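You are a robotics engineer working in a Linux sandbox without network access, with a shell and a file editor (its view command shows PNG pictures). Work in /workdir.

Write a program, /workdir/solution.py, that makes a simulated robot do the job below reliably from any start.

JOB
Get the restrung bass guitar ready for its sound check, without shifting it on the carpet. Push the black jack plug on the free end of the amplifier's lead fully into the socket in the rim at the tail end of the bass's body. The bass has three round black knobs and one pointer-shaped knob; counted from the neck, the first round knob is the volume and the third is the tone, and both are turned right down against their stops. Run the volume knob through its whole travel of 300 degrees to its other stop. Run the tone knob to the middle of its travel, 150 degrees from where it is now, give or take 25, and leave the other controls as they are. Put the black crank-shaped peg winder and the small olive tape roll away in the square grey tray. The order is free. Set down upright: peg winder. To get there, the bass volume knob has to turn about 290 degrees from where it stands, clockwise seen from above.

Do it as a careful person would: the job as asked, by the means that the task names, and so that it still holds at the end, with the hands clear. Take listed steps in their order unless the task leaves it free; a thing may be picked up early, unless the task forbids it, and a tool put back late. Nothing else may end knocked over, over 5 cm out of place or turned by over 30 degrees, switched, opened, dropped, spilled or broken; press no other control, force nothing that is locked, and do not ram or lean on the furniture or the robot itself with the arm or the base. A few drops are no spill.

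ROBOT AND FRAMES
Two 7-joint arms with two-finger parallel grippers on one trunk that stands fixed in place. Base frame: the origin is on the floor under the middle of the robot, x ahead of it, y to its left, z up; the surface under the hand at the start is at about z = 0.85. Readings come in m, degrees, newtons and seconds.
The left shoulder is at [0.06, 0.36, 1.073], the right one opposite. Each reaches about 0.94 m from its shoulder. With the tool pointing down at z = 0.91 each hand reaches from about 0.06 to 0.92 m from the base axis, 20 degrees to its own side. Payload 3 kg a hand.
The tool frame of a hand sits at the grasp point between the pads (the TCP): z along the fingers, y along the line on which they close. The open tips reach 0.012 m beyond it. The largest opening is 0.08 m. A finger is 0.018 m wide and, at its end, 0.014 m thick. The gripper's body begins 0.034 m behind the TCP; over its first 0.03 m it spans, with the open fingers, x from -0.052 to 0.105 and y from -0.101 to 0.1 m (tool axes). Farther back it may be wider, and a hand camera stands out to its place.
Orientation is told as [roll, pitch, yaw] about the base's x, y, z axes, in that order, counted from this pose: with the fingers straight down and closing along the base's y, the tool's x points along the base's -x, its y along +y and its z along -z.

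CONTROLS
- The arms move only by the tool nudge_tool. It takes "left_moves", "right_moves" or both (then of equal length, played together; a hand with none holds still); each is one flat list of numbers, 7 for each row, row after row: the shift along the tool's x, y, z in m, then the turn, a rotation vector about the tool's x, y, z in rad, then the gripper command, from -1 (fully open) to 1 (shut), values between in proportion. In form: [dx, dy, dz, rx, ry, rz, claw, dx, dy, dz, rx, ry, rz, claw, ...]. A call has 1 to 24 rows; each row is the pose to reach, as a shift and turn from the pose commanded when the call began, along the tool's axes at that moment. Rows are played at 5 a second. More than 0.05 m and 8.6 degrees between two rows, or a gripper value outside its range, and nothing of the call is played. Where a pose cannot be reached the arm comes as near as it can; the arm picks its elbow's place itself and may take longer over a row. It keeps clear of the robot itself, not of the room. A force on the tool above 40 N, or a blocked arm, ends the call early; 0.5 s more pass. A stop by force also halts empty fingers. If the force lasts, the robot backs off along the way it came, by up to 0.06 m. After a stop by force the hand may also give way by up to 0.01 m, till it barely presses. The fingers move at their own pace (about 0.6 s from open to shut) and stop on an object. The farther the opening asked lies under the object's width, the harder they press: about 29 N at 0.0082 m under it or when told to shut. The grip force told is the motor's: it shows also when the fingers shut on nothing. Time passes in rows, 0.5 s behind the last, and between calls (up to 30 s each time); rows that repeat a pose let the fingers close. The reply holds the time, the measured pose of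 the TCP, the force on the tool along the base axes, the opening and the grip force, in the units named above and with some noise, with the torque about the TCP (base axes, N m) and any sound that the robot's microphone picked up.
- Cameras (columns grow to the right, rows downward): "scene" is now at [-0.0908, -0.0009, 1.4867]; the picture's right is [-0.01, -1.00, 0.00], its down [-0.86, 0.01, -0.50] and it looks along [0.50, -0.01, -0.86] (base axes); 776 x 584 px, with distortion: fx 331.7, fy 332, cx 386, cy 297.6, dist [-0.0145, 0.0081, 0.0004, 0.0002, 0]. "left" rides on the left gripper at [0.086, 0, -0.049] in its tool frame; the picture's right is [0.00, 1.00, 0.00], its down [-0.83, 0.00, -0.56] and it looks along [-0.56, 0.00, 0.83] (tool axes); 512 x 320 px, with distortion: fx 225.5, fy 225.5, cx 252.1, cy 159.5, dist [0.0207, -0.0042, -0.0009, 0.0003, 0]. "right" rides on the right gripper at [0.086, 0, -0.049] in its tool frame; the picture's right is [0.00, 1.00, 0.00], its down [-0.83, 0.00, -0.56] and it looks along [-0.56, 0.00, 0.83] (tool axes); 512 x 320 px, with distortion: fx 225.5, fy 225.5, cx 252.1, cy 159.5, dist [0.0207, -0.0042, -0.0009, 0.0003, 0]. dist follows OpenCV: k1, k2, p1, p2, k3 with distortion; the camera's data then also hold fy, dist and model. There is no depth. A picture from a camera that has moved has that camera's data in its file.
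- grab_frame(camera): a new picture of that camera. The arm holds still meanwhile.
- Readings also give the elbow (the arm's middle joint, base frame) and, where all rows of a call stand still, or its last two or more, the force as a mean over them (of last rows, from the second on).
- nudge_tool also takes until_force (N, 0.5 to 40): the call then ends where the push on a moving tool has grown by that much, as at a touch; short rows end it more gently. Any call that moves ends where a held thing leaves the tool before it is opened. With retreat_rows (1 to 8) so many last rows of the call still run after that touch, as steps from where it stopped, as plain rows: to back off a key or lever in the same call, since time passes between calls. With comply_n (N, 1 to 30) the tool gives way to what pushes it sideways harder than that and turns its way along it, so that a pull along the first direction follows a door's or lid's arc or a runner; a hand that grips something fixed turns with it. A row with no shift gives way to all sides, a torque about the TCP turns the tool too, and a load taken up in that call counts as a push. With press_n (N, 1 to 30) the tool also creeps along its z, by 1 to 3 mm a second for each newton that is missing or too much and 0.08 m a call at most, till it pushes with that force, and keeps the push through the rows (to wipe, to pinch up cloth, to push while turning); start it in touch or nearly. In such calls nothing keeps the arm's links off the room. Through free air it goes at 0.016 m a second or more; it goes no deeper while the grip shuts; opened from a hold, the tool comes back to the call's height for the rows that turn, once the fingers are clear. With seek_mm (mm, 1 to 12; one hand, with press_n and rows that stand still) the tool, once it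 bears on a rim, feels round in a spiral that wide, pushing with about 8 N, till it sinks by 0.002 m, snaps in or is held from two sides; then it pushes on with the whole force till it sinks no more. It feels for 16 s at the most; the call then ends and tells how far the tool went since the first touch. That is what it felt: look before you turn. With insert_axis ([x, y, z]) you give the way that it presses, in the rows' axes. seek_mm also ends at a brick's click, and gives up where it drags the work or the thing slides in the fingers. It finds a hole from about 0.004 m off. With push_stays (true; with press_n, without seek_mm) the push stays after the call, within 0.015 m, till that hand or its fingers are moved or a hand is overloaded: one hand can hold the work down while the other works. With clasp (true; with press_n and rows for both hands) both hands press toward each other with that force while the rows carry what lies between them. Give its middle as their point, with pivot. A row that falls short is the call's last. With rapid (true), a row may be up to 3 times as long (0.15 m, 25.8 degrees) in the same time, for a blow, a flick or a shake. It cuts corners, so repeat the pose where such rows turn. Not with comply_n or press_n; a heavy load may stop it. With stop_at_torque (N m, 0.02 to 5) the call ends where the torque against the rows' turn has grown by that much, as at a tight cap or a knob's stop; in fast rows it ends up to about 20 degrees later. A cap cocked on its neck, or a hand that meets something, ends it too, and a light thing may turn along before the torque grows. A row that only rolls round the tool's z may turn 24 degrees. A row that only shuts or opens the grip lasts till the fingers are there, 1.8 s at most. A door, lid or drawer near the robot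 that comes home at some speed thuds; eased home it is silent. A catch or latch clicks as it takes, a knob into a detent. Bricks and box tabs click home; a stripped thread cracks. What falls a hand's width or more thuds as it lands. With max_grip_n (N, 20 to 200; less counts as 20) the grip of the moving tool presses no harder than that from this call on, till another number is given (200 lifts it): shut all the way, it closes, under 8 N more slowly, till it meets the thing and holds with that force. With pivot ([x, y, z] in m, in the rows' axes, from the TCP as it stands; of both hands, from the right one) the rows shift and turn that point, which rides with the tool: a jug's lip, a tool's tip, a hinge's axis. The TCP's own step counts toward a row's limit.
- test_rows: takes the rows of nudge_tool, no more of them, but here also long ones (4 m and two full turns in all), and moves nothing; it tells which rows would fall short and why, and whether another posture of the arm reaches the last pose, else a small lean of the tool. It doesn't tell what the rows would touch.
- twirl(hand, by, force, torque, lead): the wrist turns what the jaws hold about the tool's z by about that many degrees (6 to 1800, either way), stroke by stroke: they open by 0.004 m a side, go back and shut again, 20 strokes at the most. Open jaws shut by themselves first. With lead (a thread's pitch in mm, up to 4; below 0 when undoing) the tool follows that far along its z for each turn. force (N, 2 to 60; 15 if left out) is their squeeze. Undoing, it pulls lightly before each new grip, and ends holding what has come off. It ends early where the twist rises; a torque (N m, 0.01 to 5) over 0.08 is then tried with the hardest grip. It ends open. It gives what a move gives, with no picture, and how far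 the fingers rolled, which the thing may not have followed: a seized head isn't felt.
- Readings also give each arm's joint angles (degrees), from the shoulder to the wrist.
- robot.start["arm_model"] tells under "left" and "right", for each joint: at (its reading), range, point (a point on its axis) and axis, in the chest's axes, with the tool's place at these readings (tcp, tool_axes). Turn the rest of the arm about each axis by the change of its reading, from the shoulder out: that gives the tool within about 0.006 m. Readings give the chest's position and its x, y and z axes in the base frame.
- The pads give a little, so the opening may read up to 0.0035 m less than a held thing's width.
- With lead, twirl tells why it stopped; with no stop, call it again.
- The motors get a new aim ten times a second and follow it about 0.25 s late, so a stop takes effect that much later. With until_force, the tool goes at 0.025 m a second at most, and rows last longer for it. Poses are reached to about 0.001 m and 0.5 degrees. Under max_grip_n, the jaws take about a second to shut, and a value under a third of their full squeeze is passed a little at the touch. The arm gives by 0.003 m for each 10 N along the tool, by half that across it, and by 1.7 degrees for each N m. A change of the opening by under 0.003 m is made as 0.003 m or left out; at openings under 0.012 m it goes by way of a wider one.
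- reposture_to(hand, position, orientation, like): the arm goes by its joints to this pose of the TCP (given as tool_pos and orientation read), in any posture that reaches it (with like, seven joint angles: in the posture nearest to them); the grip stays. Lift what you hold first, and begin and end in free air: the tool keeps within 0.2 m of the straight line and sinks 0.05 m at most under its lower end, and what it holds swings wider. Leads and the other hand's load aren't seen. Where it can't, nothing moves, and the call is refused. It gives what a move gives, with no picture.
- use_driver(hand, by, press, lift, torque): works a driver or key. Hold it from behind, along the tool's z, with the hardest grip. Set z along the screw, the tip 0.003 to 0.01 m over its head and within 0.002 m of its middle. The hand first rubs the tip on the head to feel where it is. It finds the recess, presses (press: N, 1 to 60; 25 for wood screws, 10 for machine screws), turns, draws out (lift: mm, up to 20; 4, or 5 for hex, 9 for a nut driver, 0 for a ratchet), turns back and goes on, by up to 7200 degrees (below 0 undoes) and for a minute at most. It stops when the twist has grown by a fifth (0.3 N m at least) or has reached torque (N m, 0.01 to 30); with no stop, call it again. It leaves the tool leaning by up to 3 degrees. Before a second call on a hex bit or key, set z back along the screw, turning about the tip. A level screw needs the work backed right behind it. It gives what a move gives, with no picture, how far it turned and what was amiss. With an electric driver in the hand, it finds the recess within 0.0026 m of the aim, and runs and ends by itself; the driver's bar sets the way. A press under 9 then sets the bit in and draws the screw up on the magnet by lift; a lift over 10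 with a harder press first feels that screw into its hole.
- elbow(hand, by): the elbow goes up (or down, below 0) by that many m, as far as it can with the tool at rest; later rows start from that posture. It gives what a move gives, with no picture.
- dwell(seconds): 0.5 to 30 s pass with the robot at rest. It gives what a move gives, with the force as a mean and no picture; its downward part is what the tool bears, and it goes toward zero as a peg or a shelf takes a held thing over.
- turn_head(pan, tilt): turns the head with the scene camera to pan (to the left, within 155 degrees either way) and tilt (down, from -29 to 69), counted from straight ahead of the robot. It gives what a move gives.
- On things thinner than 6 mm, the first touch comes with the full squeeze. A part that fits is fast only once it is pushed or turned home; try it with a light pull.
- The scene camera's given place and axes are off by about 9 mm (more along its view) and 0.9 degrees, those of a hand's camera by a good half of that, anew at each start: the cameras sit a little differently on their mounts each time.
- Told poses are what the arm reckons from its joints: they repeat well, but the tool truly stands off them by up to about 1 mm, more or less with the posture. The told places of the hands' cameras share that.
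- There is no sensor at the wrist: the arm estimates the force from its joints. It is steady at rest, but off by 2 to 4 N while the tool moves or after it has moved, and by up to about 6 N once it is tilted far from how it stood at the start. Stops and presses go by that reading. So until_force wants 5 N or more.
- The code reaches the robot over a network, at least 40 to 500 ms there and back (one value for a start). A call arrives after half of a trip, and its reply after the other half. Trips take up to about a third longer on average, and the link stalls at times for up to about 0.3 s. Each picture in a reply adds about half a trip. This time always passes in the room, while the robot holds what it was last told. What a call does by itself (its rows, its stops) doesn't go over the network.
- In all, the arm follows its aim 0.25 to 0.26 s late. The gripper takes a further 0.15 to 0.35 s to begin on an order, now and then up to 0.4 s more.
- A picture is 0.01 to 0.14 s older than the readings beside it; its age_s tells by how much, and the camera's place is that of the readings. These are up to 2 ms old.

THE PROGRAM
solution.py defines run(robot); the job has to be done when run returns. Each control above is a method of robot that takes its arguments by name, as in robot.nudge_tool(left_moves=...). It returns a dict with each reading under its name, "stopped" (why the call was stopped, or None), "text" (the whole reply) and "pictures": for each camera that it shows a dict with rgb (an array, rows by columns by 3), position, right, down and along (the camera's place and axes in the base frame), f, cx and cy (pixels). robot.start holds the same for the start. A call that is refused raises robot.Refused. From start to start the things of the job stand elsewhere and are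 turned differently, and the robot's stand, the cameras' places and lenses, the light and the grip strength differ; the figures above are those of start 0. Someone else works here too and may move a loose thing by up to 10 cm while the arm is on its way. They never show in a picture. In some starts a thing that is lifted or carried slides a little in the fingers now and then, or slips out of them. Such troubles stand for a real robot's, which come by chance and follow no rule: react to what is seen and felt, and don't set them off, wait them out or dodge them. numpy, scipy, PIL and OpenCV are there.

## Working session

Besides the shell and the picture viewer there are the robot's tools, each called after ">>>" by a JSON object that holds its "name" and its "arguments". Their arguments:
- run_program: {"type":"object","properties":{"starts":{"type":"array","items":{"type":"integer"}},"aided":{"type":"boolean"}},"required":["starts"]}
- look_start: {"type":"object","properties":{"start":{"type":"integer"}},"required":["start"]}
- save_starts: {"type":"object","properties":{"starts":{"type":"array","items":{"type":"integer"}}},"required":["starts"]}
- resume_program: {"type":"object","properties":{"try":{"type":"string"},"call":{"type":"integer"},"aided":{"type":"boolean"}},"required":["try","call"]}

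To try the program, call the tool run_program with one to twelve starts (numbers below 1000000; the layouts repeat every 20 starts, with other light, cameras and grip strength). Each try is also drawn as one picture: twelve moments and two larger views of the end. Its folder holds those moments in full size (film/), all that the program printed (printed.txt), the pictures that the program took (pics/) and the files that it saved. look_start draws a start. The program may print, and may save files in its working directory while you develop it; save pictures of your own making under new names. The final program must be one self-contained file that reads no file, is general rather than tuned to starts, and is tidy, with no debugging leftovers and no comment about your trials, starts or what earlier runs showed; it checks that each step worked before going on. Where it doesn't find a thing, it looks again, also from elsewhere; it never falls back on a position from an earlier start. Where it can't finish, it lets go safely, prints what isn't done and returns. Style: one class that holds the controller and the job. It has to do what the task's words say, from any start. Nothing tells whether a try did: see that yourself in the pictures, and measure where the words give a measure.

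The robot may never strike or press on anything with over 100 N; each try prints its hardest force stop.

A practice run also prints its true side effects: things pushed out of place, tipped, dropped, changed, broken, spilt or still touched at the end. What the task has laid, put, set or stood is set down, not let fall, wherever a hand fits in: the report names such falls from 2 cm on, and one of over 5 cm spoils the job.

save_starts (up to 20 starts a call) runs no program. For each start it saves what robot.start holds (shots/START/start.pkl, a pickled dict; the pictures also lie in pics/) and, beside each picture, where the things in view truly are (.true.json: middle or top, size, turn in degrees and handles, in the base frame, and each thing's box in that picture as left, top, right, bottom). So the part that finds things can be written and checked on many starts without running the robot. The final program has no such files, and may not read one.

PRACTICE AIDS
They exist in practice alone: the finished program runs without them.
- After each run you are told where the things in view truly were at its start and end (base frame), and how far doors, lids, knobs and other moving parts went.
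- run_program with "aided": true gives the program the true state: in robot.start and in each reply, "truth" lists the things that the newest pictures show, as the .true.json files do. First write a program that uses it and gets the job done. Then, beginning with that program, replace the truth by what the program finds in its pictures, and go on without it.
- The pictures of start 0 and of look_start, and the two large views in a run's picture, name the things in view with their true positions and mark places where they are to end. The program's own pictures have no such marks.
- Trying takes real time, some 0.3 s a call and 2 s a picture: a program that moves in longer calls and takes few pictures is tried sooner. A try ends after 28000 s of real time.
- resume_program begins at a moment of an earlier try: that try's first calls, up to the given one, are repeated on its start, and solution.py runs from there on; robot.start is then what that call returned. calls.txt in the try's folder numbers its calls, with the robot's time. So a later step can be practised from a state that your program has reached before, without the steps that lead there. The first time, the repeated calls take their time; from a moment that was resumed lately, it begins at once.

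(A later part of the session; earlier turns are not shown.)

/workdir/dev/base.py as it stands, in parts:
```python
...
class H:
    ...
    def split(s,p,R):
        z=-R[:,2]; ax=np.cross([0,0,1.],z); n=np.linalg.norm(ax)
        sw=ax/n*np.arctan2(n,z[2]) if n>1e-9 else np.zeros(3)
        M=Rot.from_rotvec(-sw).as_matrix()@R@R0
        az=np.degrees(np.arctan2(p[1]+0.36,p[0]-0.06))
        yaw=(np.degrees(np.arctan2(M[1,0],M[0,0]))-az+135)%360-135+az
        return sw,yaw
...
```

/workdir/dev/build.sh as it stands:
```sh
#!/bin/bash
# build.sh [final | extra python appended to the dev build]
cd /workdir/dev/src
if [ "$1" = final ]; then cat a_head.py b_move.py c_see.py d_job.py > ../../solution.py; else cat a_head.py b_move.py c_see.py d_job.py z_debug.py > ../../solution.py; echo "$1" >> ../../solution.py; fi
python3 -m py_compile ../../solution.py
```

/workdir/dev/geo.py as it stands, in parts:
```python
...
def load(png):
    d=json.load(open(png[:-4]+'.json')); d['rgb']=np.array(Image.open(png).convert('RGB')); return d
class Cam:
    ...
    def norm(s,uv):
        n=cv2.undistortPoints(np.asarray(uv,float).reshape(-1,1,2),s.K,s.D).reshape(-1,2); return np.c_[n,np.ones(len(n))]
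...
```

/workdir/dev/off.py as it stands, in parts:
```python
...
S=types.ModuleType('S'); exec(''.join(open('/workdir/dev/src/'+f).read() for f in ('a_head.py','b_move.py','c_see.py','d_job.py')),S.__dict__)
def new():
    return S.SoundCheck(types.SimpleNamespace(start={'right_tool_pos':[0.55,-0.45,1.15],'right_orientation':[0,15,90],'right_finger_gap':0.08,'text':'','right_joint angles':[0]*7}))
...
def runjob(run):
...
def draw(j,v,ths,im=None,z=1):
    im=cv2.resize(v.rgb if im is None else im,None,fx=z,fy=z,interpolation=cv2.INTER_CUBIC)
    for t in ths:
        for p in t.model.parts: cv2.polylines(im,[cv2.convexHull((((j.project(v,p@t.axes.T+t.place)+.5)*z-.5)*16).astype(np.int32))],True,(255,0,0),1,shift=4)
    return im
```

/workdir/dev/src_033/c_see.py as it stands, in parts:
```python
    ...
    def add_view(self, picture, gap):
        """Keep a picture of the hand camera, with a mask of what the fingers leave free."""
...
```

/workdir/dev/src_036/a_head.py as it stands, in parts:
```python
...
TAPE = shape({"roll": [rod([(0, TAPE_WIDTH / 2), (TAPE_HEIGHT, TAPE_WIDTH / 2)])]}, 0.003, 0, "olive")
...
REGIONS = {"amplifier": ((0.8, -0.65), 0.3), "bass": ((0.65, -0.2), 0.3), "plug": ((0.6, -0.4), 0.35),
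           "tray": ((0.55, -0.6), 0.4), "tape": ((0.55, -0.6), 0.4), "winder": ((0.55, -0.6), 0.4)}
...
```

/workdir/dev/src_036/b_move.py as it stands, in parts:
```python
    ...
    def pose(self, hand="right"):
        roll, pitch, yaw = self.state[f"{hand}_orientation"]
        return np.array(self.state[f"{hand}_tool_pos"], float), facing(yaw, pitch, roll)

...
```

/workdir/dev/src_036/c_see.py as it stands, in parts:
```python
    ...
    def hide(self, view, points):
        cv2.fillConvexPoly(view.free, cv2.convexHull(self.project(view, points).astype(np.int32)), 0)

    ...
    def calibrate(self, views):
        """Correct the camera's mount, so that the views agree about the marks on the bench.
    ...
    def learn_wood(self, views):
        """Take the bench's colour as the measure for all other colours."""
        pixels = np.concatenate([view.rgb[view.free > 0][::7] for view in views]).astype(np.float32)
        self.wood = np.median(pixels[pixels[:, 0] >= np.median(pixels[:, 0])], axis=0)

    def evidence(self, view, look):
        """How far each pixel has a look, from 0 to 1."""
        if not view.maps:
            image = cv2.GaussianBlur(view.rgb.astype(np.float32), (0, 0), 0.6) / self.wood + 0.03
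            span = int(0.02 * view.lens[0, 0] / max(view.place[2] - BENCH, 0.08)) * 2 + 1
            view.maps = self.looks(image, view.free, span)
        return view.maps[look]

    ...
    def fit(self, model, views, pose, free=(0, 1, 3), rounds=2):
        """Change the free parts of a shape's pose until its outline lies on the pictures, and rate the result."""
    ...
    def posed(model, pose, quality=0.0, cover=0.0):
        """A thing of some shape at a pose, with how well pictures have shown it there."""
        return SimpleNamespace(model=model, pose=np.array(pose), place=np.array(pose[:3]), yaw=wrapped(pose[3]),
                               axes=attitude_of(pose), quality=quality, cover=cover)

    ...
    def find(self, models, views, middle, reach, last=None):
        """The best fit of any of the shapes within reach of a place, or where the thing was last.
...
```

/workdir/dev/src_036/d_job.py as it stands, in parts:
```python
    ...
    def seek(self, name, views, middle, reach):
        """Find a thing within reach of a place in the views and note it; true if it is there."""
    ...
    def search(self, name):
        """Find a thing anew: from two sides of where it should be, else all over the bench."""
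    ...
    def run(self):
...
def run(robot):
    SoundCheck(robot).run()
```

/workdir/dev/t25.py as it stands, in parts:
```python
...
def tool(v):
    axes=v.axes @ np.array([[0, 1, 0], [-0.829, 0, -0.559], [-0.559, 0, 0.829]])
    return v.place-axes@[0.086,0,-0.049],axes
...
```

```bash
cd /workdir/dev; wc -c ../runs/036_*/printed.txt | tail -11; cat calls.py; python3 calls.py 036_start130 036_start132 036_start136 036_start138 | cut -c1-900; head -30 ../runs/036_start132/calls.txt | cut -c1-200
```

```text
0 ../runs/036_start130/printed.txt
0 ../runs/036_start131/printed.txt
0 ../runs/036_start132/printed.txt
0 ../runs/036_start133/printed.txt
0 ../runs/036_start134/printed.txt
0 ../runs/036_start135/printed.txt
0 ../runs/036_start136/printed.txt
0 ../runs/036_start137/printed.txt
0 ../runs/036_start138/printed.txt
0 ../runs/036_start139/printed.txt
0 total
import sys,re
for run in sys.argv[1:]:
    out=''
    for l in open(f'/workdir/runs/{run}/calls.txt'):
        c='.' if 'nudge' in l else 'P' if 'grab' in l else 't' if 'test_rows' in l else '?'
        if 'stop_at_torque' in l: c='S'
        elif 'max_grip_n' in l: c='G'
        elif 'press_n' in l: c='!'
        elif 'until_force' in l: c='u'
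        elif 'left_moves' in l: c='l'
        out+=c
    print(run[-3:],out)
130 ..P.P.P.P.Pt.P.P...Pt.P......P.Pt.P.P...Pt.P......P.P.P..P.....................................P..P.P..P..P.P..P.P...............P.P...
132 ..P.P.P.P.Pt.P.P...Pt.P......P.Pt.P.P...Pt.P......P.P.P..P.....................................P..P.P..P..P.P..P.P.......P..P..P.P..P.P...............P.P...
136 ..P.P.P.P.Pt.P.P..P.Pt.P.P...Pt.P......P.Pt.P.P...Pt.P......P.P.P..P.....................................P..P.P..P..P.P..P.P...............P.P...
138 ..P.P.P.P.Pt.P.P...Pt.P......P.Pt.P.P...Pt..P.......P.Pt.P.P...Pt..P......P.P.P..P.....................................P..P.P..P..P.P..P.P...............P.P...
1 2.4 s nudge_tool
2 4.5 s nudge_tool
3 4.5 s grab_frame
4 6.3 s nudge_tool
5 6.4 s grab_frame
6 9.8 s nudge_tool
7 9.9 s grab_frame
8 12.7 s nudge_tool
9 12.7 s grab_frame
10 16.4 s nudge_tool
11 16.4 s grab_frame
12 22.3 s test_rows
13 25.9 s nudge_tool
14 26.0 s grab_frame
15 27.4 s nudge_tool
16 27.5 s grab_frame
17 29.1 s nudge_tool
18 31.3 s nudge_tool
19 32.6 s nudge_tool
20 32.7 s grab_frame
21 33.1 s test_rows
22 36.0 s nudge_tool
23 36.1 s grab_frame
24 36.9 s nudge_tool
25 40.0 s nudge_tool
26 41.5 s nudge_tool
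27 42.7 s nudge_tool
28 44.2 s nudge_tool
29 45.0 s nudge_tool
30 45.1 s grab_frame
```

View /workdir/runs/036_start138/film.png

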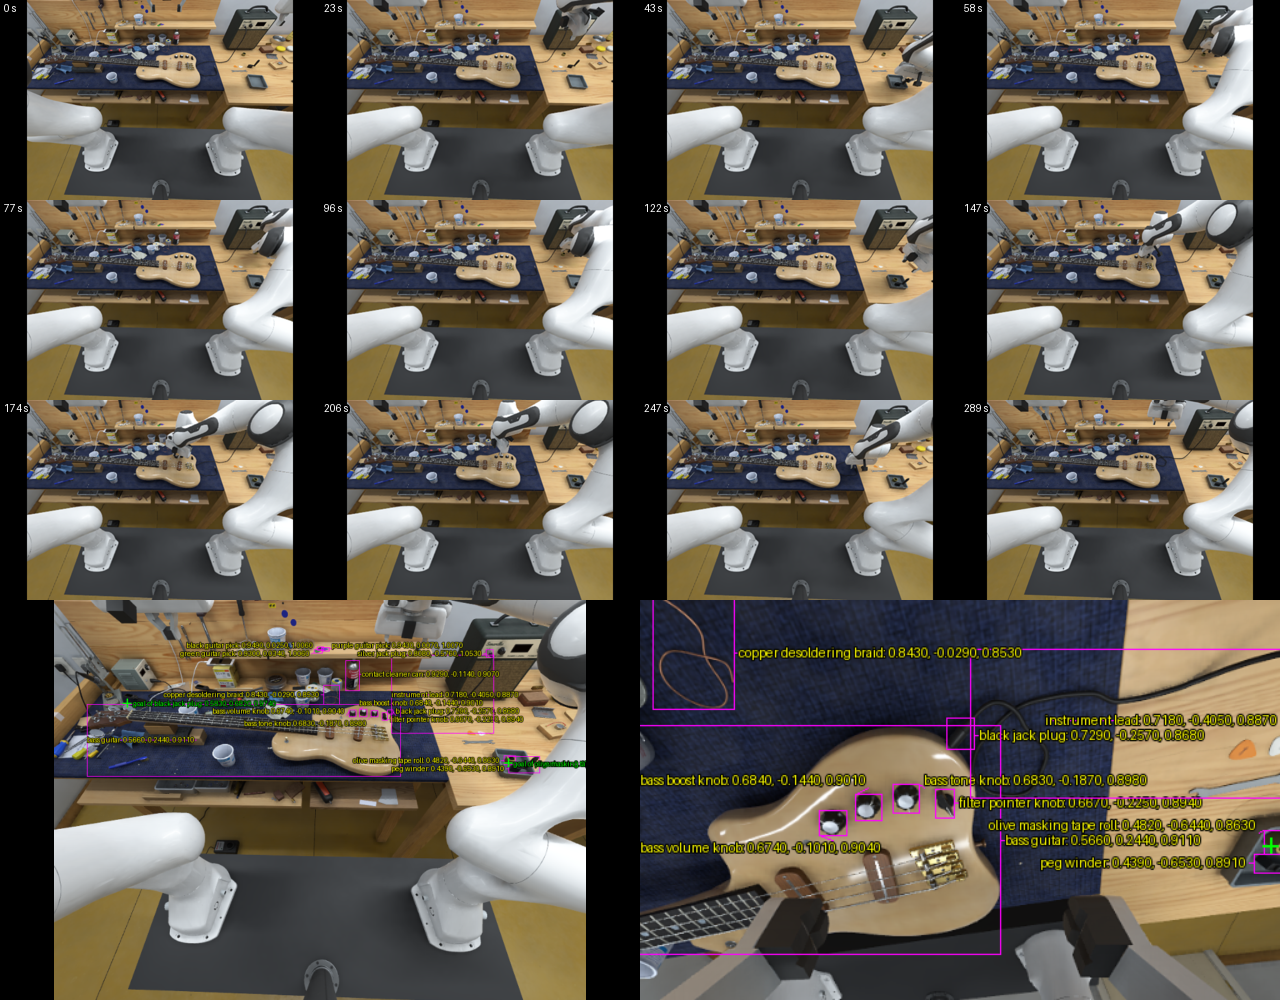

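```bash
cd /workdir/runs/036_start138; ls . film | head -40; python3 - <<'E'
from PIL import Image
import glob
im=Image.open('film.png').crop((54,660,420,800)).resize((1464,560),Image.LANCZOS); im.save('/tmp/g.png')
E
grep -rl "goal" . 2>/dev/null | head; python3 - <<'E'
import json
for f in ('/workdir/shots/18/pics/000_scene.true.json',):
    d=json.load(open(f))
    for t in (d if isinstance(d,list) else d.get('things',[])):
        if 'goal' in json.dumps(t) or 'plug' in t.get('name',''): print(json.dumps(t)[:400])
E
```

```text
.:
calls.txt
film
film.png
pics
printed.txt
solution.py

film:
00_0s.png
01_23s.png
02_43s.png
03_58s.png
04_77s.png
05_96s.png
06_122s.png
07_147s.png
08_174s.png
09_206s.png
10_247s.png
11_289s.png
{"name": "black jack plug", "centre": [0.583, -0.4, 0.856], "size": [0.012, 0.012, 0.034], "yaw": -90.0, "tilt": 90, "foot_top_z": [0.85, 0.863], "box": [527, 198, 534, 215]}
```

View /tmp/g.png

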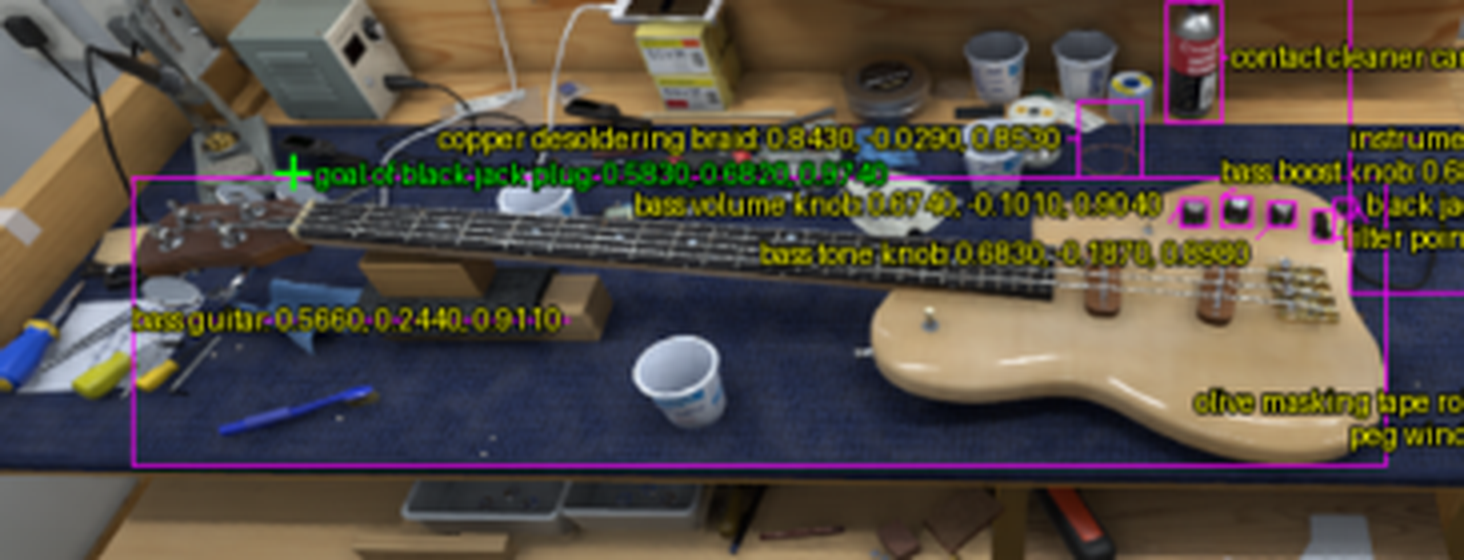

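```bash
cd /workdir/dev; ls ../runs/036_start132/pics | grep right.png | tr '\n' ' '; echo; sed -n 110,126p ../runs/036_start132/calls.txt | tr '\n' ';'; echo; ls ../runs/036_start138/pics | grep right.png | tr '\n' ' '; echo;  ls ../runs/036_start136/pics | grep right.png | tr '\n' ' '; python3 - <<'E'
import cv2,numpy as np,glob
def row(run,lo,hi):
    fs=[f for f in sorted(glob.glob(f'/workdir/runs/{run}/pics/*_right.png'))]
    fs=fs[lo:hi]; ims=[]
    for f in fs:
        im=cv2.resize(cv2.imread(f),(384,240)); cv2.putText(im,run[-3:]+' '+f.split('/')[-1][:3],(4,16),0,0.55,(0,0,255),2); ims.append(im)
    while len(ims)%4: ims.append(np.zeros_like(ims[0]))
    return np.vstack([np.hstack(ims[i:i+4]) for i in range(0,len(ims),4)])
cv2.imwrite('/tmp/m.png',np.vstack([row('036_start138',12,20),row('036_start136',6,10),row('036_start132',26,30)]))
E
```

```text
000_right.png 003_right.png 006_right.png 008_right.png 011_right.png 013_right.png 017_right.png 020_right.png 025_right.png 028_right.png 036_right.png 039_right.png 043_right.png 045_right.png 050_right.png 053_right.png 061_right.png 064_right.png 066_right.png 070_right.png 118_right.png 121_right.png 124_right.png 127_right.png 131_right.png 133_right.png 137_right.png 139_right.png 148_right.png 151_right.png 155_right.png 157_right.png 160_right.png 163_right.png 181_right.png 183_right.png 
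110 180.2 s nudge_tool;111 184.1 s nudge_tool;112 184.2 s grab_frame;113 185.6 s nudge_tool;114 185.7 s grab_frame;115 187.1 s nudge_tool;116 188.2 s nudge_tool;117 189.5 s nudge_tool;118 190.7 s nudge_tool;119 191.9 s nudge_tool;120 193.3 s nudge_tool;121 196.6 s nudge_tool;122 196.6 s grab_frame;123 201.7 s nudge_tool;124 202.9 s nudge_tool;125 202.9 s grab_frame;126 208.9 s nudge_tool;
000_right.png 003_right.png 006_right.png 008_right.png 011_right.png 013_right.png 017_right.png 020_right.png 025_right.png 028_right.png 037_right.png 039_right.png 043_right.png 045_right.png 051_right.png 056_right.png 067_right.png 069_right.png 072_right.png 075_right.png 080_right.png 085_right.png 094_right.png 096_right.png 099_right.png 102_right.png 148_right.png 152_right.png 154_right.png 157_right.png 161_right.png 163_right.png 166_right.png 169_right.png 187_right.png 189_right.png 
000_right.png 004_right.png 006_right.png 009_right.png 011_right.png 014_right.png 018_right.png 021_right.png 024_right.png 027_right.png 030_right.png 033_right.png 038_right.png 041_right.png 050_right.png 052_right.png 056_right.png 058_right.png 063_right.png 066_right.png 076_right.png 078_right.png 081_right.png 085_right.png 132_right.png 136_right.png 138_right.png 142_right.png 145_right.png 148_right.png 151_right.png 153_right.png 172_right.png 174_right.png 
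```

View /tmp/m.png

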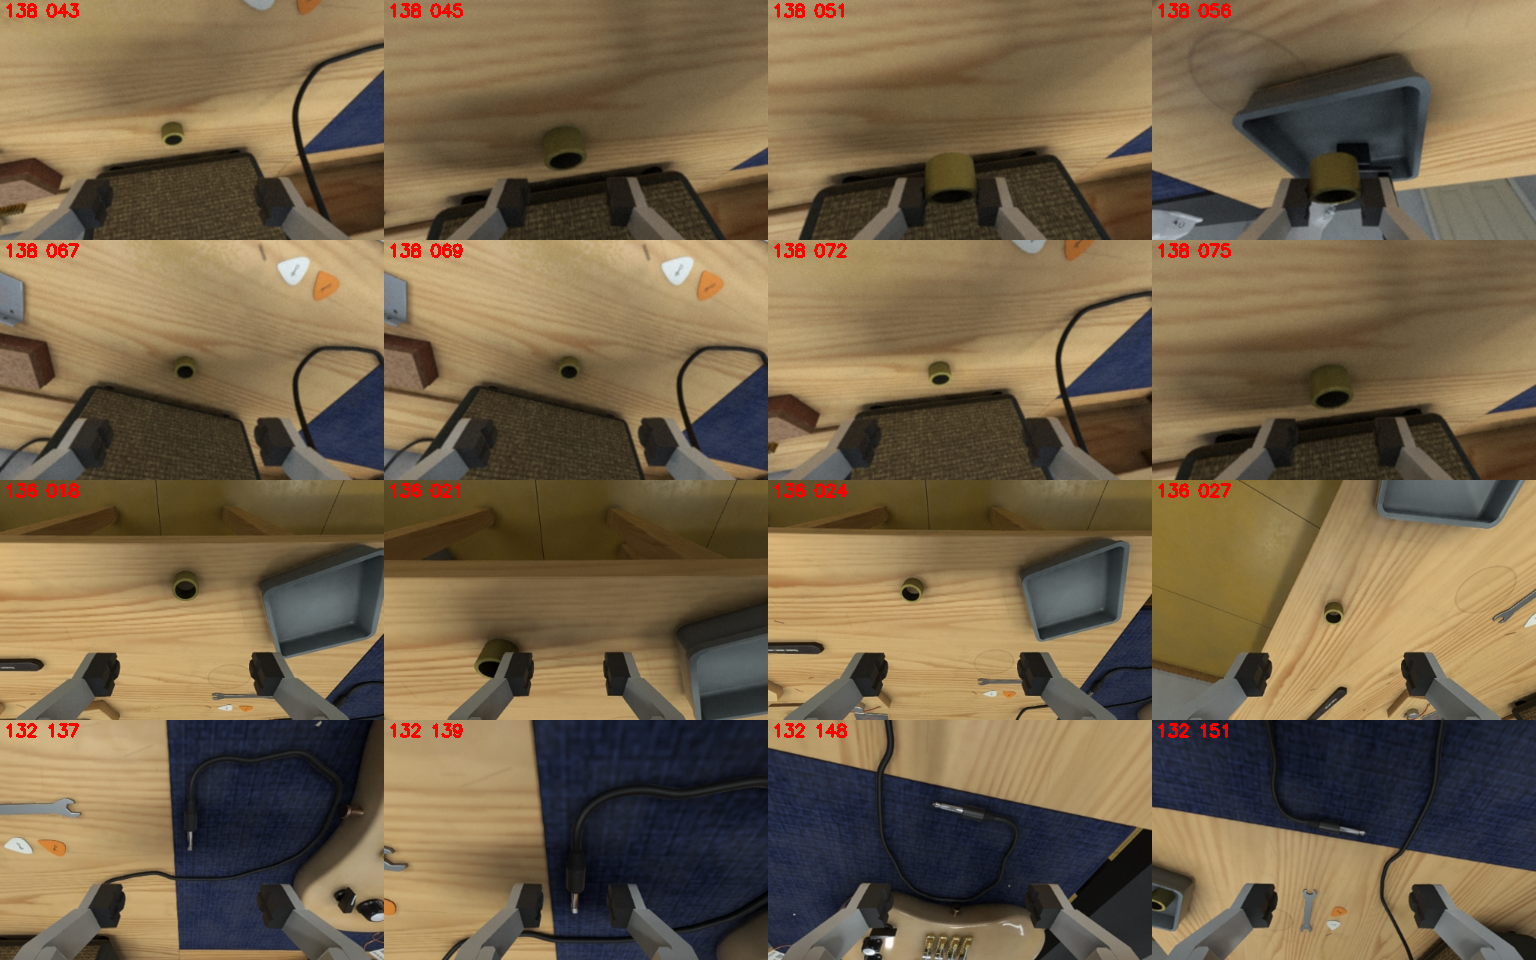

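```bash
cd /workdir/dev; cat > t34.py <<'E'
from off import *
run='036_start138'; j=new(); fs=sorted(glob.glob(f'/workdir/runs/{run}/pics/*_right.png'))[1:]
sv=[j.add_view(load(f),0.08) for f in fs[:5]]; j.learn_wood(sv); j.calibrate(sv)
for n in S.SHAPES: print(n,j.seek(n,sv,*S.REGIONS[n]),j.things[n].pose.round(4),round(j.things[n].quality,2))
for k in ('051','056','080','085'):
    v=j.add_view(load(f'/workdir/runs/{run}/pics/{k}_right.png'),0.0264); ax=v.axes@_T if False else v.axes@np.array([[0, 1, 0], [-0.829, 0, -0.559], [-0.559, 0, 0.829]])
    t=j.fit(S.TAPE,[v],(*(v.tool-[0,0,0.016]),0),(0,1,2),3); z=j.fit(S.TAPE,[v],(*(v.tool-[0,0,0.016]),0),(2,),3)
    print(k,v.tool.round(4),'tape rel',((t.place-v.tool)*1000).round(1),round(t.quality,2),'z only',((z.place-v.tool)*1000).round(1),round(z.quality,2))
    if k in('056','085'):
        j.hide(v,(np.vstack(S.TAPE.parts)*1.15+z.place)); old=j.things['tray']; nw=j.fit(S.TRAY,[v],old.pose); print('   tray',nw.pose.round(4),round(nw.quality,2), 'old',round(old.quality,2))
        f=j.find([S.TRAY],[v],(*old.place[:2],S.BENCH),0.14,old); print('   find',f.pose.round(4),round(f.quality,2))
E
python3 t34.py; sed -n 40,58p ../runs/036_start138/calls.txt | tr '\n' ';'; cp ../solution.py /tmp/final_keep.py; cat > ../solution.py <<'E'
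def run(robot):
    print([l for l in robot.start["text"].split("\n") if not l.startswith(("left_","chest","head"))])
E
```

```text
amplifier True [ 0.831  -0.6656  0.85    1.0871  0.      0.    ] 0.84
bass True [ 0.6854 -0.188   0.85    0.      0.      0.    ] 0.83
plug True [ 0.599  -0.4011  0.85    0.      0.      0.    ] 0.82
tray True [ 0.4645 -0.6469  0.85   -5.7042  0.      0.    ] 0.98
tape True [ 0.7671 -0.6694  0.85    0.      0.      0.    ] 0.84
winder True [  0.6133  -0.6858   0.85   249.7697   0.       0.    ] 0.81
051 [ 0.7681 -0.6689  0.9127] tape rel [  3.2   5.2 -22.9] 0.65 z only [  0.   0. -22.] 0.63
056 [ 0.4826 -0.6479  0.9127] tape rel [  7.1  -8.6 -20.7] 0.59 z only [  0.    0.  -23.3] 0.5
   tray [ 0.4581 -0.6469  0.85   -7.4155  0.      0.    ] 0.72 old 0.98
   find [ 0.4626 -0.6431  0.85   83.5563  0.      0.    ] 0.74
080 [ 0.7699 -0.6652  0.9131] tape rel [  1.1   4.3 -24.4] 0.63 z only [  0.    0.  -23.7] 0.52
085 [ 0.4816 -0.6468  0.9162] tape rel [  9.9  -9.8 -21.8] 0.53 z only [  0.    0.  -25.2] 0.52
   tray [ 0.4581 -0.6471  0.85   -7.0352  0.      0.    ] 0.73 old 0.98
   find [ 0.4587 -0.6469  0.85   -7.4155  0.      0.    ] 0.74
40 63.6 s nudge_tool;41 63.8 s grab_frame;42 64.2 s test_rows;43 69.5 s nudge_tool;44 71.5 s nudge_tool;45 71.6 s grab_frame;46 77.1 s nudge_tool;47 79.1 s nudge_tool;48 82.5 s nudge_tool;49 84.1 s nudge_tool;50 85.4 s nudge_tool;51 87.0 s nudge_tool;52 89.2 s nudge_tool;53 89.4 s grab_frame;54 90.4 s nudge_tool;55 90.5 s grab_frame;56 91.7 s test_rows;57 93.5 s nudge_tool;58 93.7 s grab_frame;
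```

>>> {"name": "resume_program", "arguments": {"try": "runs/036_start132", "call": 117}}

```text
start 132: the program ran to its end; ended at 190 s after 0 calls; force stops 0; side effects: none; picture: runs/037_start132/film.png
truly, at the start (base frame, m): black jack plug middle [0.583, -0.3, 0.856], turned -90.0 degrees; bass guitar middle [0.566, 0.344, 0.911], turned 38.0 degrees; bass volume knob middle [0.675, -0.001, 0.904], turned to 0.0 degrees (shut 0.0, open 300.0); bass tone knob middle [0.684, -0.087, 0.898], turned to 0.0 degrees (shut 0.0, open 300.0); peg winder middle [0.443, -0.644, 0.887], turned 81.0 degrees; grey tray top [0.356, -0.457, 0.854], turned 69.0 degrees; olive masking tape roll middle [0.341, -0.716, 0.859], turned 162.0 degrees; bass boost knob middle [0.684, -0.044, 0.901], turned to 20.0 degrees (shut 0.0, open 300.0); filter pointer knob middle [0.668, -0.125, 0.894], turned to 135.0 degrees (shut 0.0, open 150.0); grey tray middle [0.356, -0.457, 0.862], turned 69.0 degrees; pickup selector switch middle [0.508, 0.232, 0.927], turned to 0.0 degrees (shut -22.0, open 22.0)
truly, at the end (base frame, m): black jack plug middle [0.582, -0.302, 0.856], turned -91.0 degrees; bass guitar middle [0.567, 0.344, 0.911], turned 38.0 degrees; bass volume knob middle [0.675, -0.002, 0.904], turned to 299.6 degrees (shut 0.0, open 300.0); bass tone knob middle [0.684, -0.087, 0.898], turned to 151.1 degrees (shut 0.0, open 300.0); peg winder middle [0.354, -0.44, 0.891], turned 55.0 degrees; grey tray top [0.356, -0.457, 0.854], turned 69.0 degrees; olive masking tape roll middle [0.374, -0.464, 0.863], turned 141.0 degrees; instrument lead middle [0.654, -0.319, 0.886]; orange guitar pick middle [0.628, -0.465, 0.851], turned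 -121.0 degrees; filter pointer knob middle [0.668, -0.126, 0.894], turned to 135.0 degrees (shut 0.0, open 150.0); pot nut spanner middle [0.58, -0.475, 0.851], turned -88.0 degrees; white guitar pick middle [0.628, -0.505, 0.851], turned -85.0 degrees; bass boost knob middle [0.684, -0.045, 0.901], turned to 20.0 degrees (shut 0.0, open 300.0); plastic template middle [0.408, -0.14, 0.731], turned -90.0 degrees; grey tray middle [0.356, -0.457, 0.862], turned 69.0 degrees; white plastic strip middle [0.378, -0.064, 0.73], turned -90.0 degrees
truly, parts that move: bass volume knob turns from 0 (shut) to 300 (open) degrees: 0 at the start, 0 to 299.6 on the way, 299.6 at the end; bass tone knob turns from 0 (shut) to 300 (open) degrees: 0 at the start, 0 to 151.1 on the way, 151.1 at the end; bass boost knob turns from 0 (shut) to 300 (open) degrees: 20 at the start, 20 to 20 on the way, 20 at the end; filter pointer knob turns from 0 (shut) to 150 (open) degrees: 135 at the start, 135 to 135 on the way, 135 at the end; pickup selector switch turns from -22 (shut) to 22 (open) degrees: 0 at the start, 0 to 0 on the way, 0 at the end; amplifier volume knob turns from 0 (shut) to 300 (open) degrees: 0 at the start, 0 to 0 on the way, 0 at the end
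['clock: 189.5', 'right_tool_pos: [0.6005, -0.2931, 0.8833]', 'right_orientation: [0.4, 0.1, 11.4]', 'right_contact_force: [0.4, 0.2, 1.0]', 'right_moment: [0.03, 0.05, -0.13]', 'right_finger_gap: 0.0', 'right_grasp_force: 21.2', 'right_joint angles: [3.5, 16.0, 3.5, 128.3, -1.0, 35.9, -3.7]', 'right_elbow: [0.226, -0.3449, 1.3538]', "right joints allow a turn about the tool's z of: [130.0, -240.0]", 'stopped in row 4 (right hand): the held thing left the tool; the commanded pose is now the measured one']
```

```bash
cd /workdir/dev; ./build.sh
```

```text
(no output)
```

>>> {"name": "run_program", "arguments": {"starts": [138]}}

```text
start 138: the program ran to its end; ended at 442 s after 256 calls; force stops 0; side effects: none; picture: runs/038_start138/film.png
truly, at the start (base frame, m): black jack plug middle [0.583, -0.4, 0.856], turned -90.0 degrees; bass guitar middle [0.567, 0.244, 0.911], turned 38.0 degrees; bass volume knob middle [0.675, -0.102, 0.904], turned to 0.0 degrees (shut 0.0, open 300.0); bass tone knob middle [0.684, -0.187, 0.898], turned to 0.0 degrees (shut 0.0, open 300.0); peg winder middle [0.618, -0.671, 0.887], turned -109.0 degrees; grey tray top [0.464, -0.646, 0.854], turned -6.0 degrees; olive masking tape roll middle [0.767, -0.668, 0.859], turned 128.0 degrees; grey tray middle [0.464, -0.646, 0.862], turned -6.0 degrees; silver jack plug middle [0.808, -0.576, 1.053], turned -90.0 degrees; pot nut spanner middle [0.58, -0.575, 0.851], turned -88.0 degrees; instrument lead middle [0.654, -0.419, 0.886]; amplifier volume knob middle [0.82, -0.622, 1.053], turned to 0.0 degrees (shut 0.0, open 300.0); orange guitar pick middle [0.628, -0.565, 0.851], turned -122.0 degrees; white guitar pick middle [0.628, -0.605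, 0.851], turned -86.0 degrees
truly, at the end (base frame, m): black jack plug middle [0.729, -0.257, 0.868], turned 38.0 degrees; bass guitar middle [0.566, 0.245, 0.911], turned 38.0 degrees; bass volume knob middle [0.674, -0.101, 0.904], turned to 299.9 degrees (shut 0.0, open 300.0); bass tone knob middle [0.683, -0.187, 0.898], turned to 150.1 degrees (shut 0.0, open 300.0); peg winder middle [0.439, -0.653, 0.891], turned -111.0 degrees; grey tray top [0.464, -0.646, 0.854], turned -6.0 degrees; olive masking tape roll middle [0.482, -0.648, 0.863], turned -86.0 degrees; filter pointer knob middle [0.667, -0.225, 0.894], turned to 135.0 degrees (shut 0.0, open 150.0); bass boost knob middle [0.684, -0.144, 0.901], turned to 20.0 degrees (shut 0.0, open 300.0); instrument lead middle [0.717, -0.406, 0.887]; contact cleaner can middle [0.929, -0.114, 0.907], turned -70.0 degrees; silver jack plug middle [0.808, -0.576, 1.053], turned -90.0 degrees; purple guitar pick middle [0.943, 0.007, 1.007], turned -90.0 degrees; copper desoldering braid middle [0.843, -0.029, 0.853]; black guitar pick middle [0.949, 0.025, 1.006], turned 110.0 degrees; green guitar pick middle [0.93, 0.034, 1.006], turned -70.0 degrees
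truly, parts that move: bass volume knob turns from 0 (shut) to 300 (open) degrees: 0 at the start, 0 to 299.9 on the way, 299.9 at the end; bass tone knob turns from 0 (shut) to 300 (open) degrees: 0 at the start, 0 to 150.1 on the way, 150.1 at the end; amplifier volume knob turns from 0 (shut) to 300 (open) degrees: 0 at the start, 0 to 0 on the way, 0 at the end; amplifier power switch turns from -22 (shut) to 22 (open) degrees: -22 at the start, -22 to -22 on the way, -22 at the end; filter pointer knob turns from 0 (shut) to 150 (open) degrees: 135 at the start, 135 to 135 on the way, 135 at the end; bass boost knob turns from 0 (shut) to 300 (open) degrees: 20 at the start, 20 to 20 on the way, 20 at the end; pickup selector switch turns from -22 (shut) to 22 (open) degrees: 0 at the start, 0 to 0 on the way, 0 at the end; preamp switch turns from -22 (shut) to 22 (open) degrees: 22 at the start, 22 to 22 on the way, 22 at the end
```

```bash
cd /workdir/dev; d=$(ls -d ../runs/*_start138 | tail -1); echo $d; sed -n '/#29 /,/read_knobs/p' $d/log.txt | grep -v "grab_frame" | cut -c1-170 | head -70
```

```text
../runs/038_start138
   #29 r [0.4334, -0.6676, 0.9938] [0.2, 0.1, -20.0] F[-0.3, 0.0, 0.9] M0.05 gap 0.0797 J-17,-5,-21  
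   #31 r [0.4322, -0.6675, 0.9946] [-0.2, 0.1, 40.1] F[-0.2, 0.7, 0.1] M0.0 gap 0.0797 J-14,-5,-24  
   50.0 seek([tray]) -> True
           = Thing([0.4645, -0.6456, 0.85] -6 q0.94 c5198)
   50.0 seek([winder]) -> True
           = Thing([0.433, -0.6669, 0.854] -120 q0.66 c541)
   50.0 search([winder]) -> None
   50.0 grasps([tape]) -> [Plan({'cost': 11.075, 'pitch': -15, 'yaw': 15.0})]
   #33 test_rows every row is in reach
   #34 r [0.696, -0.6913, 0.9592] [10.3, -14.9, 14.9] F[-0.1, 0.8, 1.3] M-0.05 gap 0.0797 J-19,36,-15  
   54.4 still_there([tape]) -> True
           = Thing([0.7681, -0.6679, 0.85] 0 q0.93 c215)
   #36 r [0.7629, -0.6745, 0.8962] [9.8, -14.8, 15.1] F[-1.0, -0.5, 1.3] M-0.1 gap 0.0426 J-18,50,-13  
   #38 r [0.7686, -0.6675, 0.8727] [9.8, -14.9, 15.1] F[0.2, 0.4, 1.8] M0.06 gap 0.0426 J-18,53,-12 {'until_force': 8} 
   #39 r [0.7687, -0.6679, 0.8732] [10.0, -15.5, 15.0] F[-0.6, 0.7, 4.1] M-0.03 gap 0.0269 J-18,52,-11 {'max_grip_n': 20} 
   60.6 take([tape]) -> True
           = Thing([0.7681, -0.6679, 0.85] 0 q0.93 c215)
   #40 r [0.7691, -0.6679, 0.9117] [10.1, -14.9, 14.9] F[-1.1, 0.2, 0.6] M-0.05 gap 0.0262 J-18,50,-12  
        slide 0.0000
   #42 test_rows every row is in reach
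   #43 r [0.5298, -0.6527, 0.9122] [2.2, -10.4, 121.5] F[-0.9, 0.0, -0.9] M0.02 gap 0.0262 J-25,18,-6  
   #44 r [0.4873, -0.6471, 0.9119] [0.0, -15.0, 159.0] F[0.8, 0.4, 1.1] M0.12 gap 0.0262 J-28,14,-4  
        slide 0.0000
   69.7 seek([tray]) -> True
           = Thing([0.4613, -0.6418, 0.85] 84 q0.72 c3469)
   69.7 still_there([tray]) -> False
           = Thing([0.4613, -0.6418, 0.85] 84 q0.72 c3469)
   69.7 carry_to_tray() -> False
   #46 r [0.7567, -0.6655, 0.9149] [8.0, -15.6, 22.0] F[0.7, -0.1, -0.6] M-0.04 gap 0.0262 J-18,47,-12  
   #47 r [0.7693, -0.6676, 0.9154] [9.9, -15.7, 15.4] F[0.6, 0.1, 0.9] M-0.1 gap 0.0262 J-18,49,-13  
   #48 r [0.7689, -0.6669, 0.8751] [9.9, -15.7, 15.0] F[0.4, -0.4, 1.7] M0.13 gap 0.0262 J-18,52,-12 {'until_force': 7} stopped in row 15 (right hand): the force on the t
   #49 r [0.7689, -0.6669, 0.8752] [9.9, -15.7, 15.0] F[0.4, -0.6, 1.2] M0.13 gap 0.0352 J-18,52,-12  
   #50 r [0.7618, -0.6752, 0.9078] [10.0, -15.7, 15.0] F[0.4, -0.7, 1.4] M-0.03 gap 0.0352 J-19,49,-12  
   83.2 put_down() -> None
   83.2 stow([tape]) -> None
   #51 r [0.7617, -0.6747, 0.9601] [10.0, -15.8, 14.9] F[-0.6, -1.0, 1.0] M-0.11 gap 0.08 J-19,45,-13  
   #52 r [0.7204, -0.6823, 0.9901] [-0.1, 0.2, 20.0] F[0.2, 0.4, -0.5] M0.09 gap 0.08 J-12,39,-18  
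   #54 r [0.7208, -0.6807, 0.9897] [-0.1, 0.0, 20.0] F[-0.3, 0.1, 0.2] M0.13 gap 0.08 J-12,39,-18  
   87.8 seek([tape]) -> True
           = Thing([0.7669, -0.664, 0.85] 0 q0.90 c377)
   87.8 search([tape]) -> None
   87.8 grasps([tape]) -> [Plan({'cost': 10.903, 'pitch': -15, 'yaw': 15.0})]
   #56 test_rows every row is in reach
   #57 r [0.6971, -0.6871, 0.9606] [10.1, -15.2, 15.1] F[1.1, -0.9, 0.3] M0.06 gap 0.08 J-21,35,-12  
   90.7 still_there([tape]) -> True
           = Thing([0.7671, -0.6644, 0.85] 0 q0.94 c220)
   #59 r [0.763, -0.6698, 0.8952] [10.0, -14.7, 15.4] F[-0.5, -0.1, 2.1] M0.09 gap 0.0598 J-19,50,-11  
   #61 r [0.7664, -0.6645, 0.8729] [9.9, -15.2, 14.9] F[0.4, -0.7, 1.3] M0.03 gap 0.0429 J-19,51,-11 {'until_force': 8} 
   #62 r [0.7664, -0.6646, 0.8734] [9.8, -15.2, 14.9] F[0.0, -1.1, 3.6] M0.05 gap 0.0269 J-19,51,-11 {'max_grip_n': 20} 
   97.0 take([tape]) -> True
           = Thing([0.7671, -0.6644, 0.85] 0 q0.94 c220)
   #63 r [0.7665, -0.6646, 0.9123] [9.9, -15.1, 14.8] F[-1.3, -0.3, 0.2] M-0.07 gap 0.0262 J-19,48,-11  
        slide 0.0000
   #65 test_rows every row is in reach
   #66 r [0.4918, -0.6196, 0.9128] [-1.5, -10.2, -79.2] F[1.0, -0.4, -0.1] M0.08 gap 0.0262 J19,8,-48  
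   #67 r [0.4648, -0.6109, 0.913] [0.3, -14.6, -95.9] F[1.1, -0.9, 0.6] M0.09 gap 0.0262 J24,2,-54  
        slide 0.0000
  105.6 seek([tray]) -> True
           = Thing([0.4641, -0.6474, 0.85] 174 q0.60 c2541)
  105.6 still_there([tray]) -> False
           = Thing([0.4641, -0.6474, 0.85] 174 q0.60 c2541)
  105.6 carry_to_tray() -> False
   #69 r [0.7462, -0.6668, 0.9125] [9.4, -15.1, 14.4] F[-0.5, -0.7, 1.4] M-0.07 gap 0.0262 J-20,44,-9  
   #70 r [0.7654, -0.6665, 0.9134] [9.3, -15.2, 14.4] F[-0.2, 0.2, 0.3] M-0.04 gap 0.0262 J-20,48,-9  
   #71 r [0.7663, -0.667, 0.8746] [9.3, -15.2, 14.4] F[-0.6, 0.3, 5.2] M-0.01 gap 0.0262 J-21,51,-8 {'until_force': 7} 
   #72 r [0.7664, -0.667, 0.8747] [9.4, -15.1, 14.4] F[0.1, -0.4, 1.1] M-0.01 gap 0.0355 J-21,51,-8  
   #73 r [0.7585, -0.6746, 0.9049] [9.4, -15.1, 14.4] F[0.0, 0.7, 0.0] M-0.12 gap 0.0355 J-21,48,-8  
  118.5 put_down() -> None
  118.5 stow([tape]) -> None
   #74 r [0.7587, -0.6748, 0.9595] [9.9, -14.9, 14.2] F[-0.8, -0.1, 0.3] M-0.05 gap 0.08 J-21,44,-9  
```

```bash
cd /workdir/dev; grep -A1 -E "still_there\(\[tray" ../runs/038_start138/log.txt | grep -v '^--' | paste - - | cut -c1-120; cat > t35.py <<'E'
from off import *
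run=sys.argv[1]; j,V,sv=runjob(run); ims=[]
for n in map(int,sys.argv[2:]):
    v=V[n]; t=j.posed(S.TRAY,(0.464,-0.646,0.85,-6))
    e=np.repeat((j.evidence(v,'grey')*255*(0.5+0.5*v.free)).astype(np.uint8)[...,None],3,2)
    ims.append(np.vstack([draw(j,v,[t]),draw(j,v,[t],e)]))
cv2.imwrite('/tmp/m.png',np.hstack(ims)[...,::-1])
E
python3 t35.py 038_start138 22 45 68; sed -n '/#20 /,/#24 /p' ../runs/038_start138/log.txt | cut -c1-140
```

```text
   37.3 still_there([tray]) -> True	           = Thing([0.4658, -0.6463, 0.85] -6 q0.98 c2712)
   69.7 still_there([tray]) -> False	           = Thing([0.4613, -0.6418, 0.85] 84 q0.72 c3469)
  105.6 still_there([tray]) -> False	           = Thing([0.4641, -0.6474, 0.85] 174 q0.60 c2541)
  141.0 still_there([tray]) -> False	           = Thing([0.4615, -0.6418, 0.85] 84 q0.75 c3358)
  176.7 still_there([tray]) -> False	           = Thing([0.4645, -0.6472, 0.85] -6 q0.62 c2585)
  214.8 still_there([tray]) -> False	           = Thing([0.4566, -0.6457, 0.85] -7 q0.73 c3332)
  251.4 still_there([tray]) -> True	           = Thing([0.4572, -0.6463, 0.85] -6 q0.74 c4130)
   #20 grab_frame 
        slide 0.0000
   #21 test_rows every row is in reach
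   #22 r [0.4323, -0.6675, 0.9579] [-0.2, 0.2, -20.3] F[-0.7, 0.0, 0.1] M0.02 gap 0.0134 J-17,-1,-21  
   #23 grab_frame 
        slide 0.0000
   37.3 still_there([tray]) -> True
           = Thing([0.4658, -0.6463, 0.85] -6 q0.98 c2712)
   #24 r [0.4328, -0.6675, 0.9577] [0.0, -0.3, -20.8] F[0.1, -1.3, 0.2] M0.02 gap 0.0134 J-17,-1,-21  Traceback (most recent call last):
  File "/workdir/dev/t35.py", line 4, in <module>
    v=V[n]; t=j.posed(S.TRAY,(0.464,-0.646,0.85,-6))
      ~^^^
KeyError: 22
```

```bash
cd /workdir/dev; python3 t35.py 038_start138 23 45 68
```

```text
(no output)
```

View /tmp/m.png

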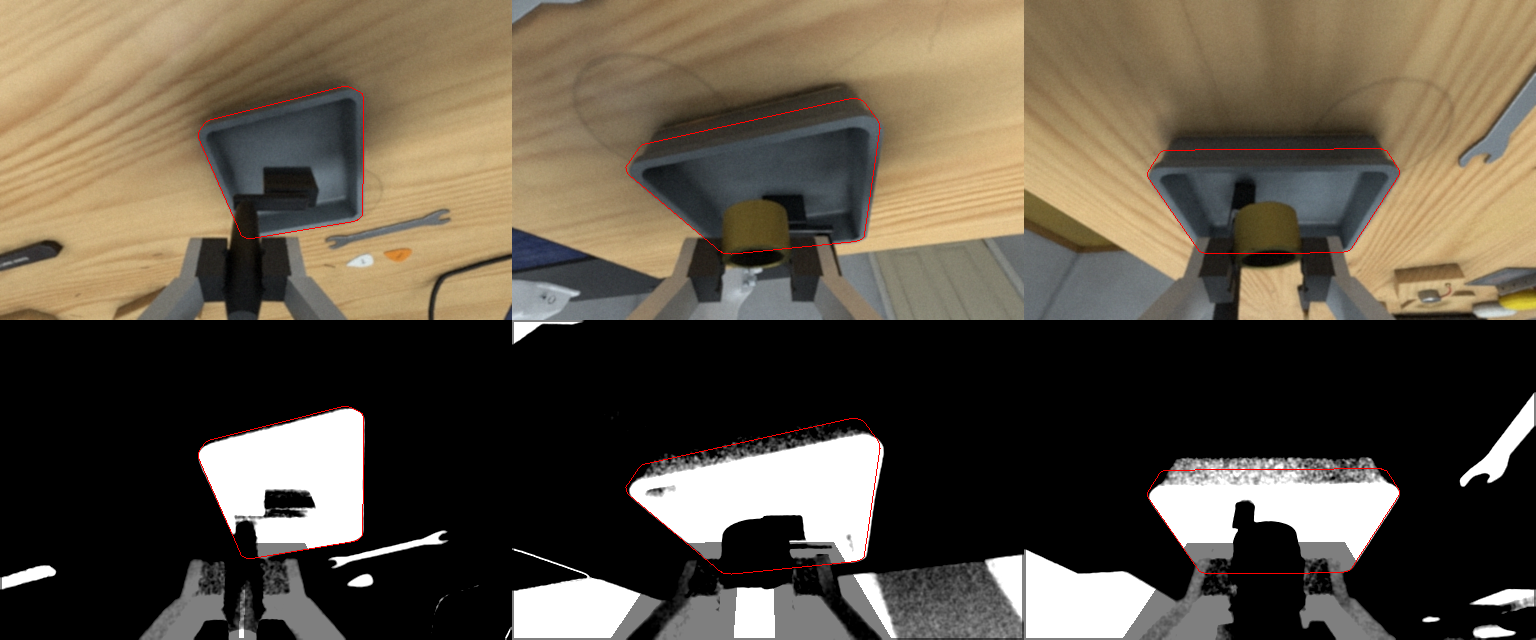

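```bash
cd /workdir/dev; python3 - <<'E'
import glob,re,numpy as np
rows=[]
for f in sorted(glob.glob('/workdir/runs/0[0-9][0-9]_*/log.txt')):
    if int(f.split('/')[3][:3])<13: continue
    L=open(f).read().split('\n'); first=None; pitch=0
    for i,l in enumerate(L):
        m=re.match(r'\s+#\d+ r \[.*?\] \[(.*?)\]',l)
        if m: pitch=float(m[1].split(',')[1])
        m=re.search(r'(seek|still_there)\(\[tray\]\) -> (\w+)',l)
        if m:
            t=re.search(r'\[([-\d.]+), ([-\d.]+), [\d.]+\] (-?\d+) q([\d.]+)',L[i+1])
            if not t: continue
            p=np.array([float(t[1]),float(t[2])])
            if first is None: first=(p,int(t[3])); continue
            if m[1]=='still_there': rows.append((f.split('/')[3],m[2],round(pitch),round(np.linalg.norm(p-first[0])*1000,1),(int(t[3])-first[1]+90)%180-90,float(t[4])))
print(len(rows))
for r in rows:
    if r[1]!='True' or r[3]>3 or r[5]<0.8: print(r)
for p in sorted({r[2] for r in rows}):
    a=np.array([(r[3],r[5]) for r in rows if r[2]==p and r[3]<15]); print(p,len(a),a.mean(0).round(2) if len(a) else '',a[:,0].max() if len(a) else '')
E
```

```text
102
('013_start42', 'True', 0, np.float64(1.5), 0, 0.75)
('013_start43', 'True', 0, np.float64(3.5), 1, 0.79)
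('013_start45', 'True', 0, np.float64(2.7), 0, 0.78)
('013_start46', 'True', 0, np.float64(1.3), 0, 0.78)
('013_start48', 'True', 0, np.float64(3.1), 0, 0.84)
('016_start67', 'True', -15, np.float64(0.8), 0, 0.75)
('016_start71', 'True', 0, np.float64(3.9), 0, 0.79)
('016_start74', 'False', 0, np.float64(8.3), -89, 0.97)
('016_start74', 'False', 0, np.float64(6.6), -90, 0.93)
('016_start74', 'True', 0, np.float64(6.7), -90, 0.92)
('016_start78', 'True', -15, np.float64(4.5), 0, 0.74)
('016_start79', 'True', -15, np.float64(3.5), 1, 0.7)
('018_start51', 'True', 0, np.float64(5.6), 1, 0.81)
('020_start51', 'True', 0, np.float64(4.6), 0, 0.8)
('021_start53', 'True', 0, np.float64(1.9), -2, 0.79)
('023_start56', 'True', 0, np.float64(0.3), -1, 0.75)
('023_start65', 'True', 0, np.float64(3.2), 0, 0.93)
('027_start103', 'True', 0, np.float64(5.7), 0, 0.8)
('027_start103', 'False', 0, np.float64(49.1), 1, 0.94)
('027_start103', 'False', 0, np.float64(109.1), 23, 0.92)
('027_start103', 'None', 0, np.float64(109.1), 23, 0.92)
('027_start103', 'False', 24, np.float64(321.2), 80, 0.95)
('027_start104', 'True', 0, np.float64(5.1), 0, 0.87)
('027_start105', 'True', 0, np.float64(4.5), 1, 0.83)
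('027_start108', 'True', 0, np.float64(4.8), 0, 0.89)
('030_start103', 'True', 0, np.float64(6.7), 0, 0.82)
('030_start108', 'True', 0, np.float64(5.5), 0, 0.85)
('035_start103', 'True', 0, np.float64(5.1), 0, 0.85)
('035_start44', 'True', 0, np.float64(4.4), 0, 0.84)
('035_start56', 'True', 0, np.float64(1.3), 0, 0.79)
('038_start138', 'False', -15, np.float64(4.8), -90, 0.72)
('038_start138', 'False', -15, np.float64(1.5), 0, 0.6)
('038_start138', 'False', -15, np.float64(4.7), -90, 0.75)
('038_start138', 'False', -15, np.float64(1.5), 0, 0.62)
('038_start138', 'False', -15, np.float64(7.2), -1, 0.73)
('038_start138', 'True', -15, np.float64(6.6), 0, 0.74)
-15 11 [3.48 0.75] 7.2
0 86 [2.  0.9] 8.3
24 1 [0.6  0.97] 0.6
```

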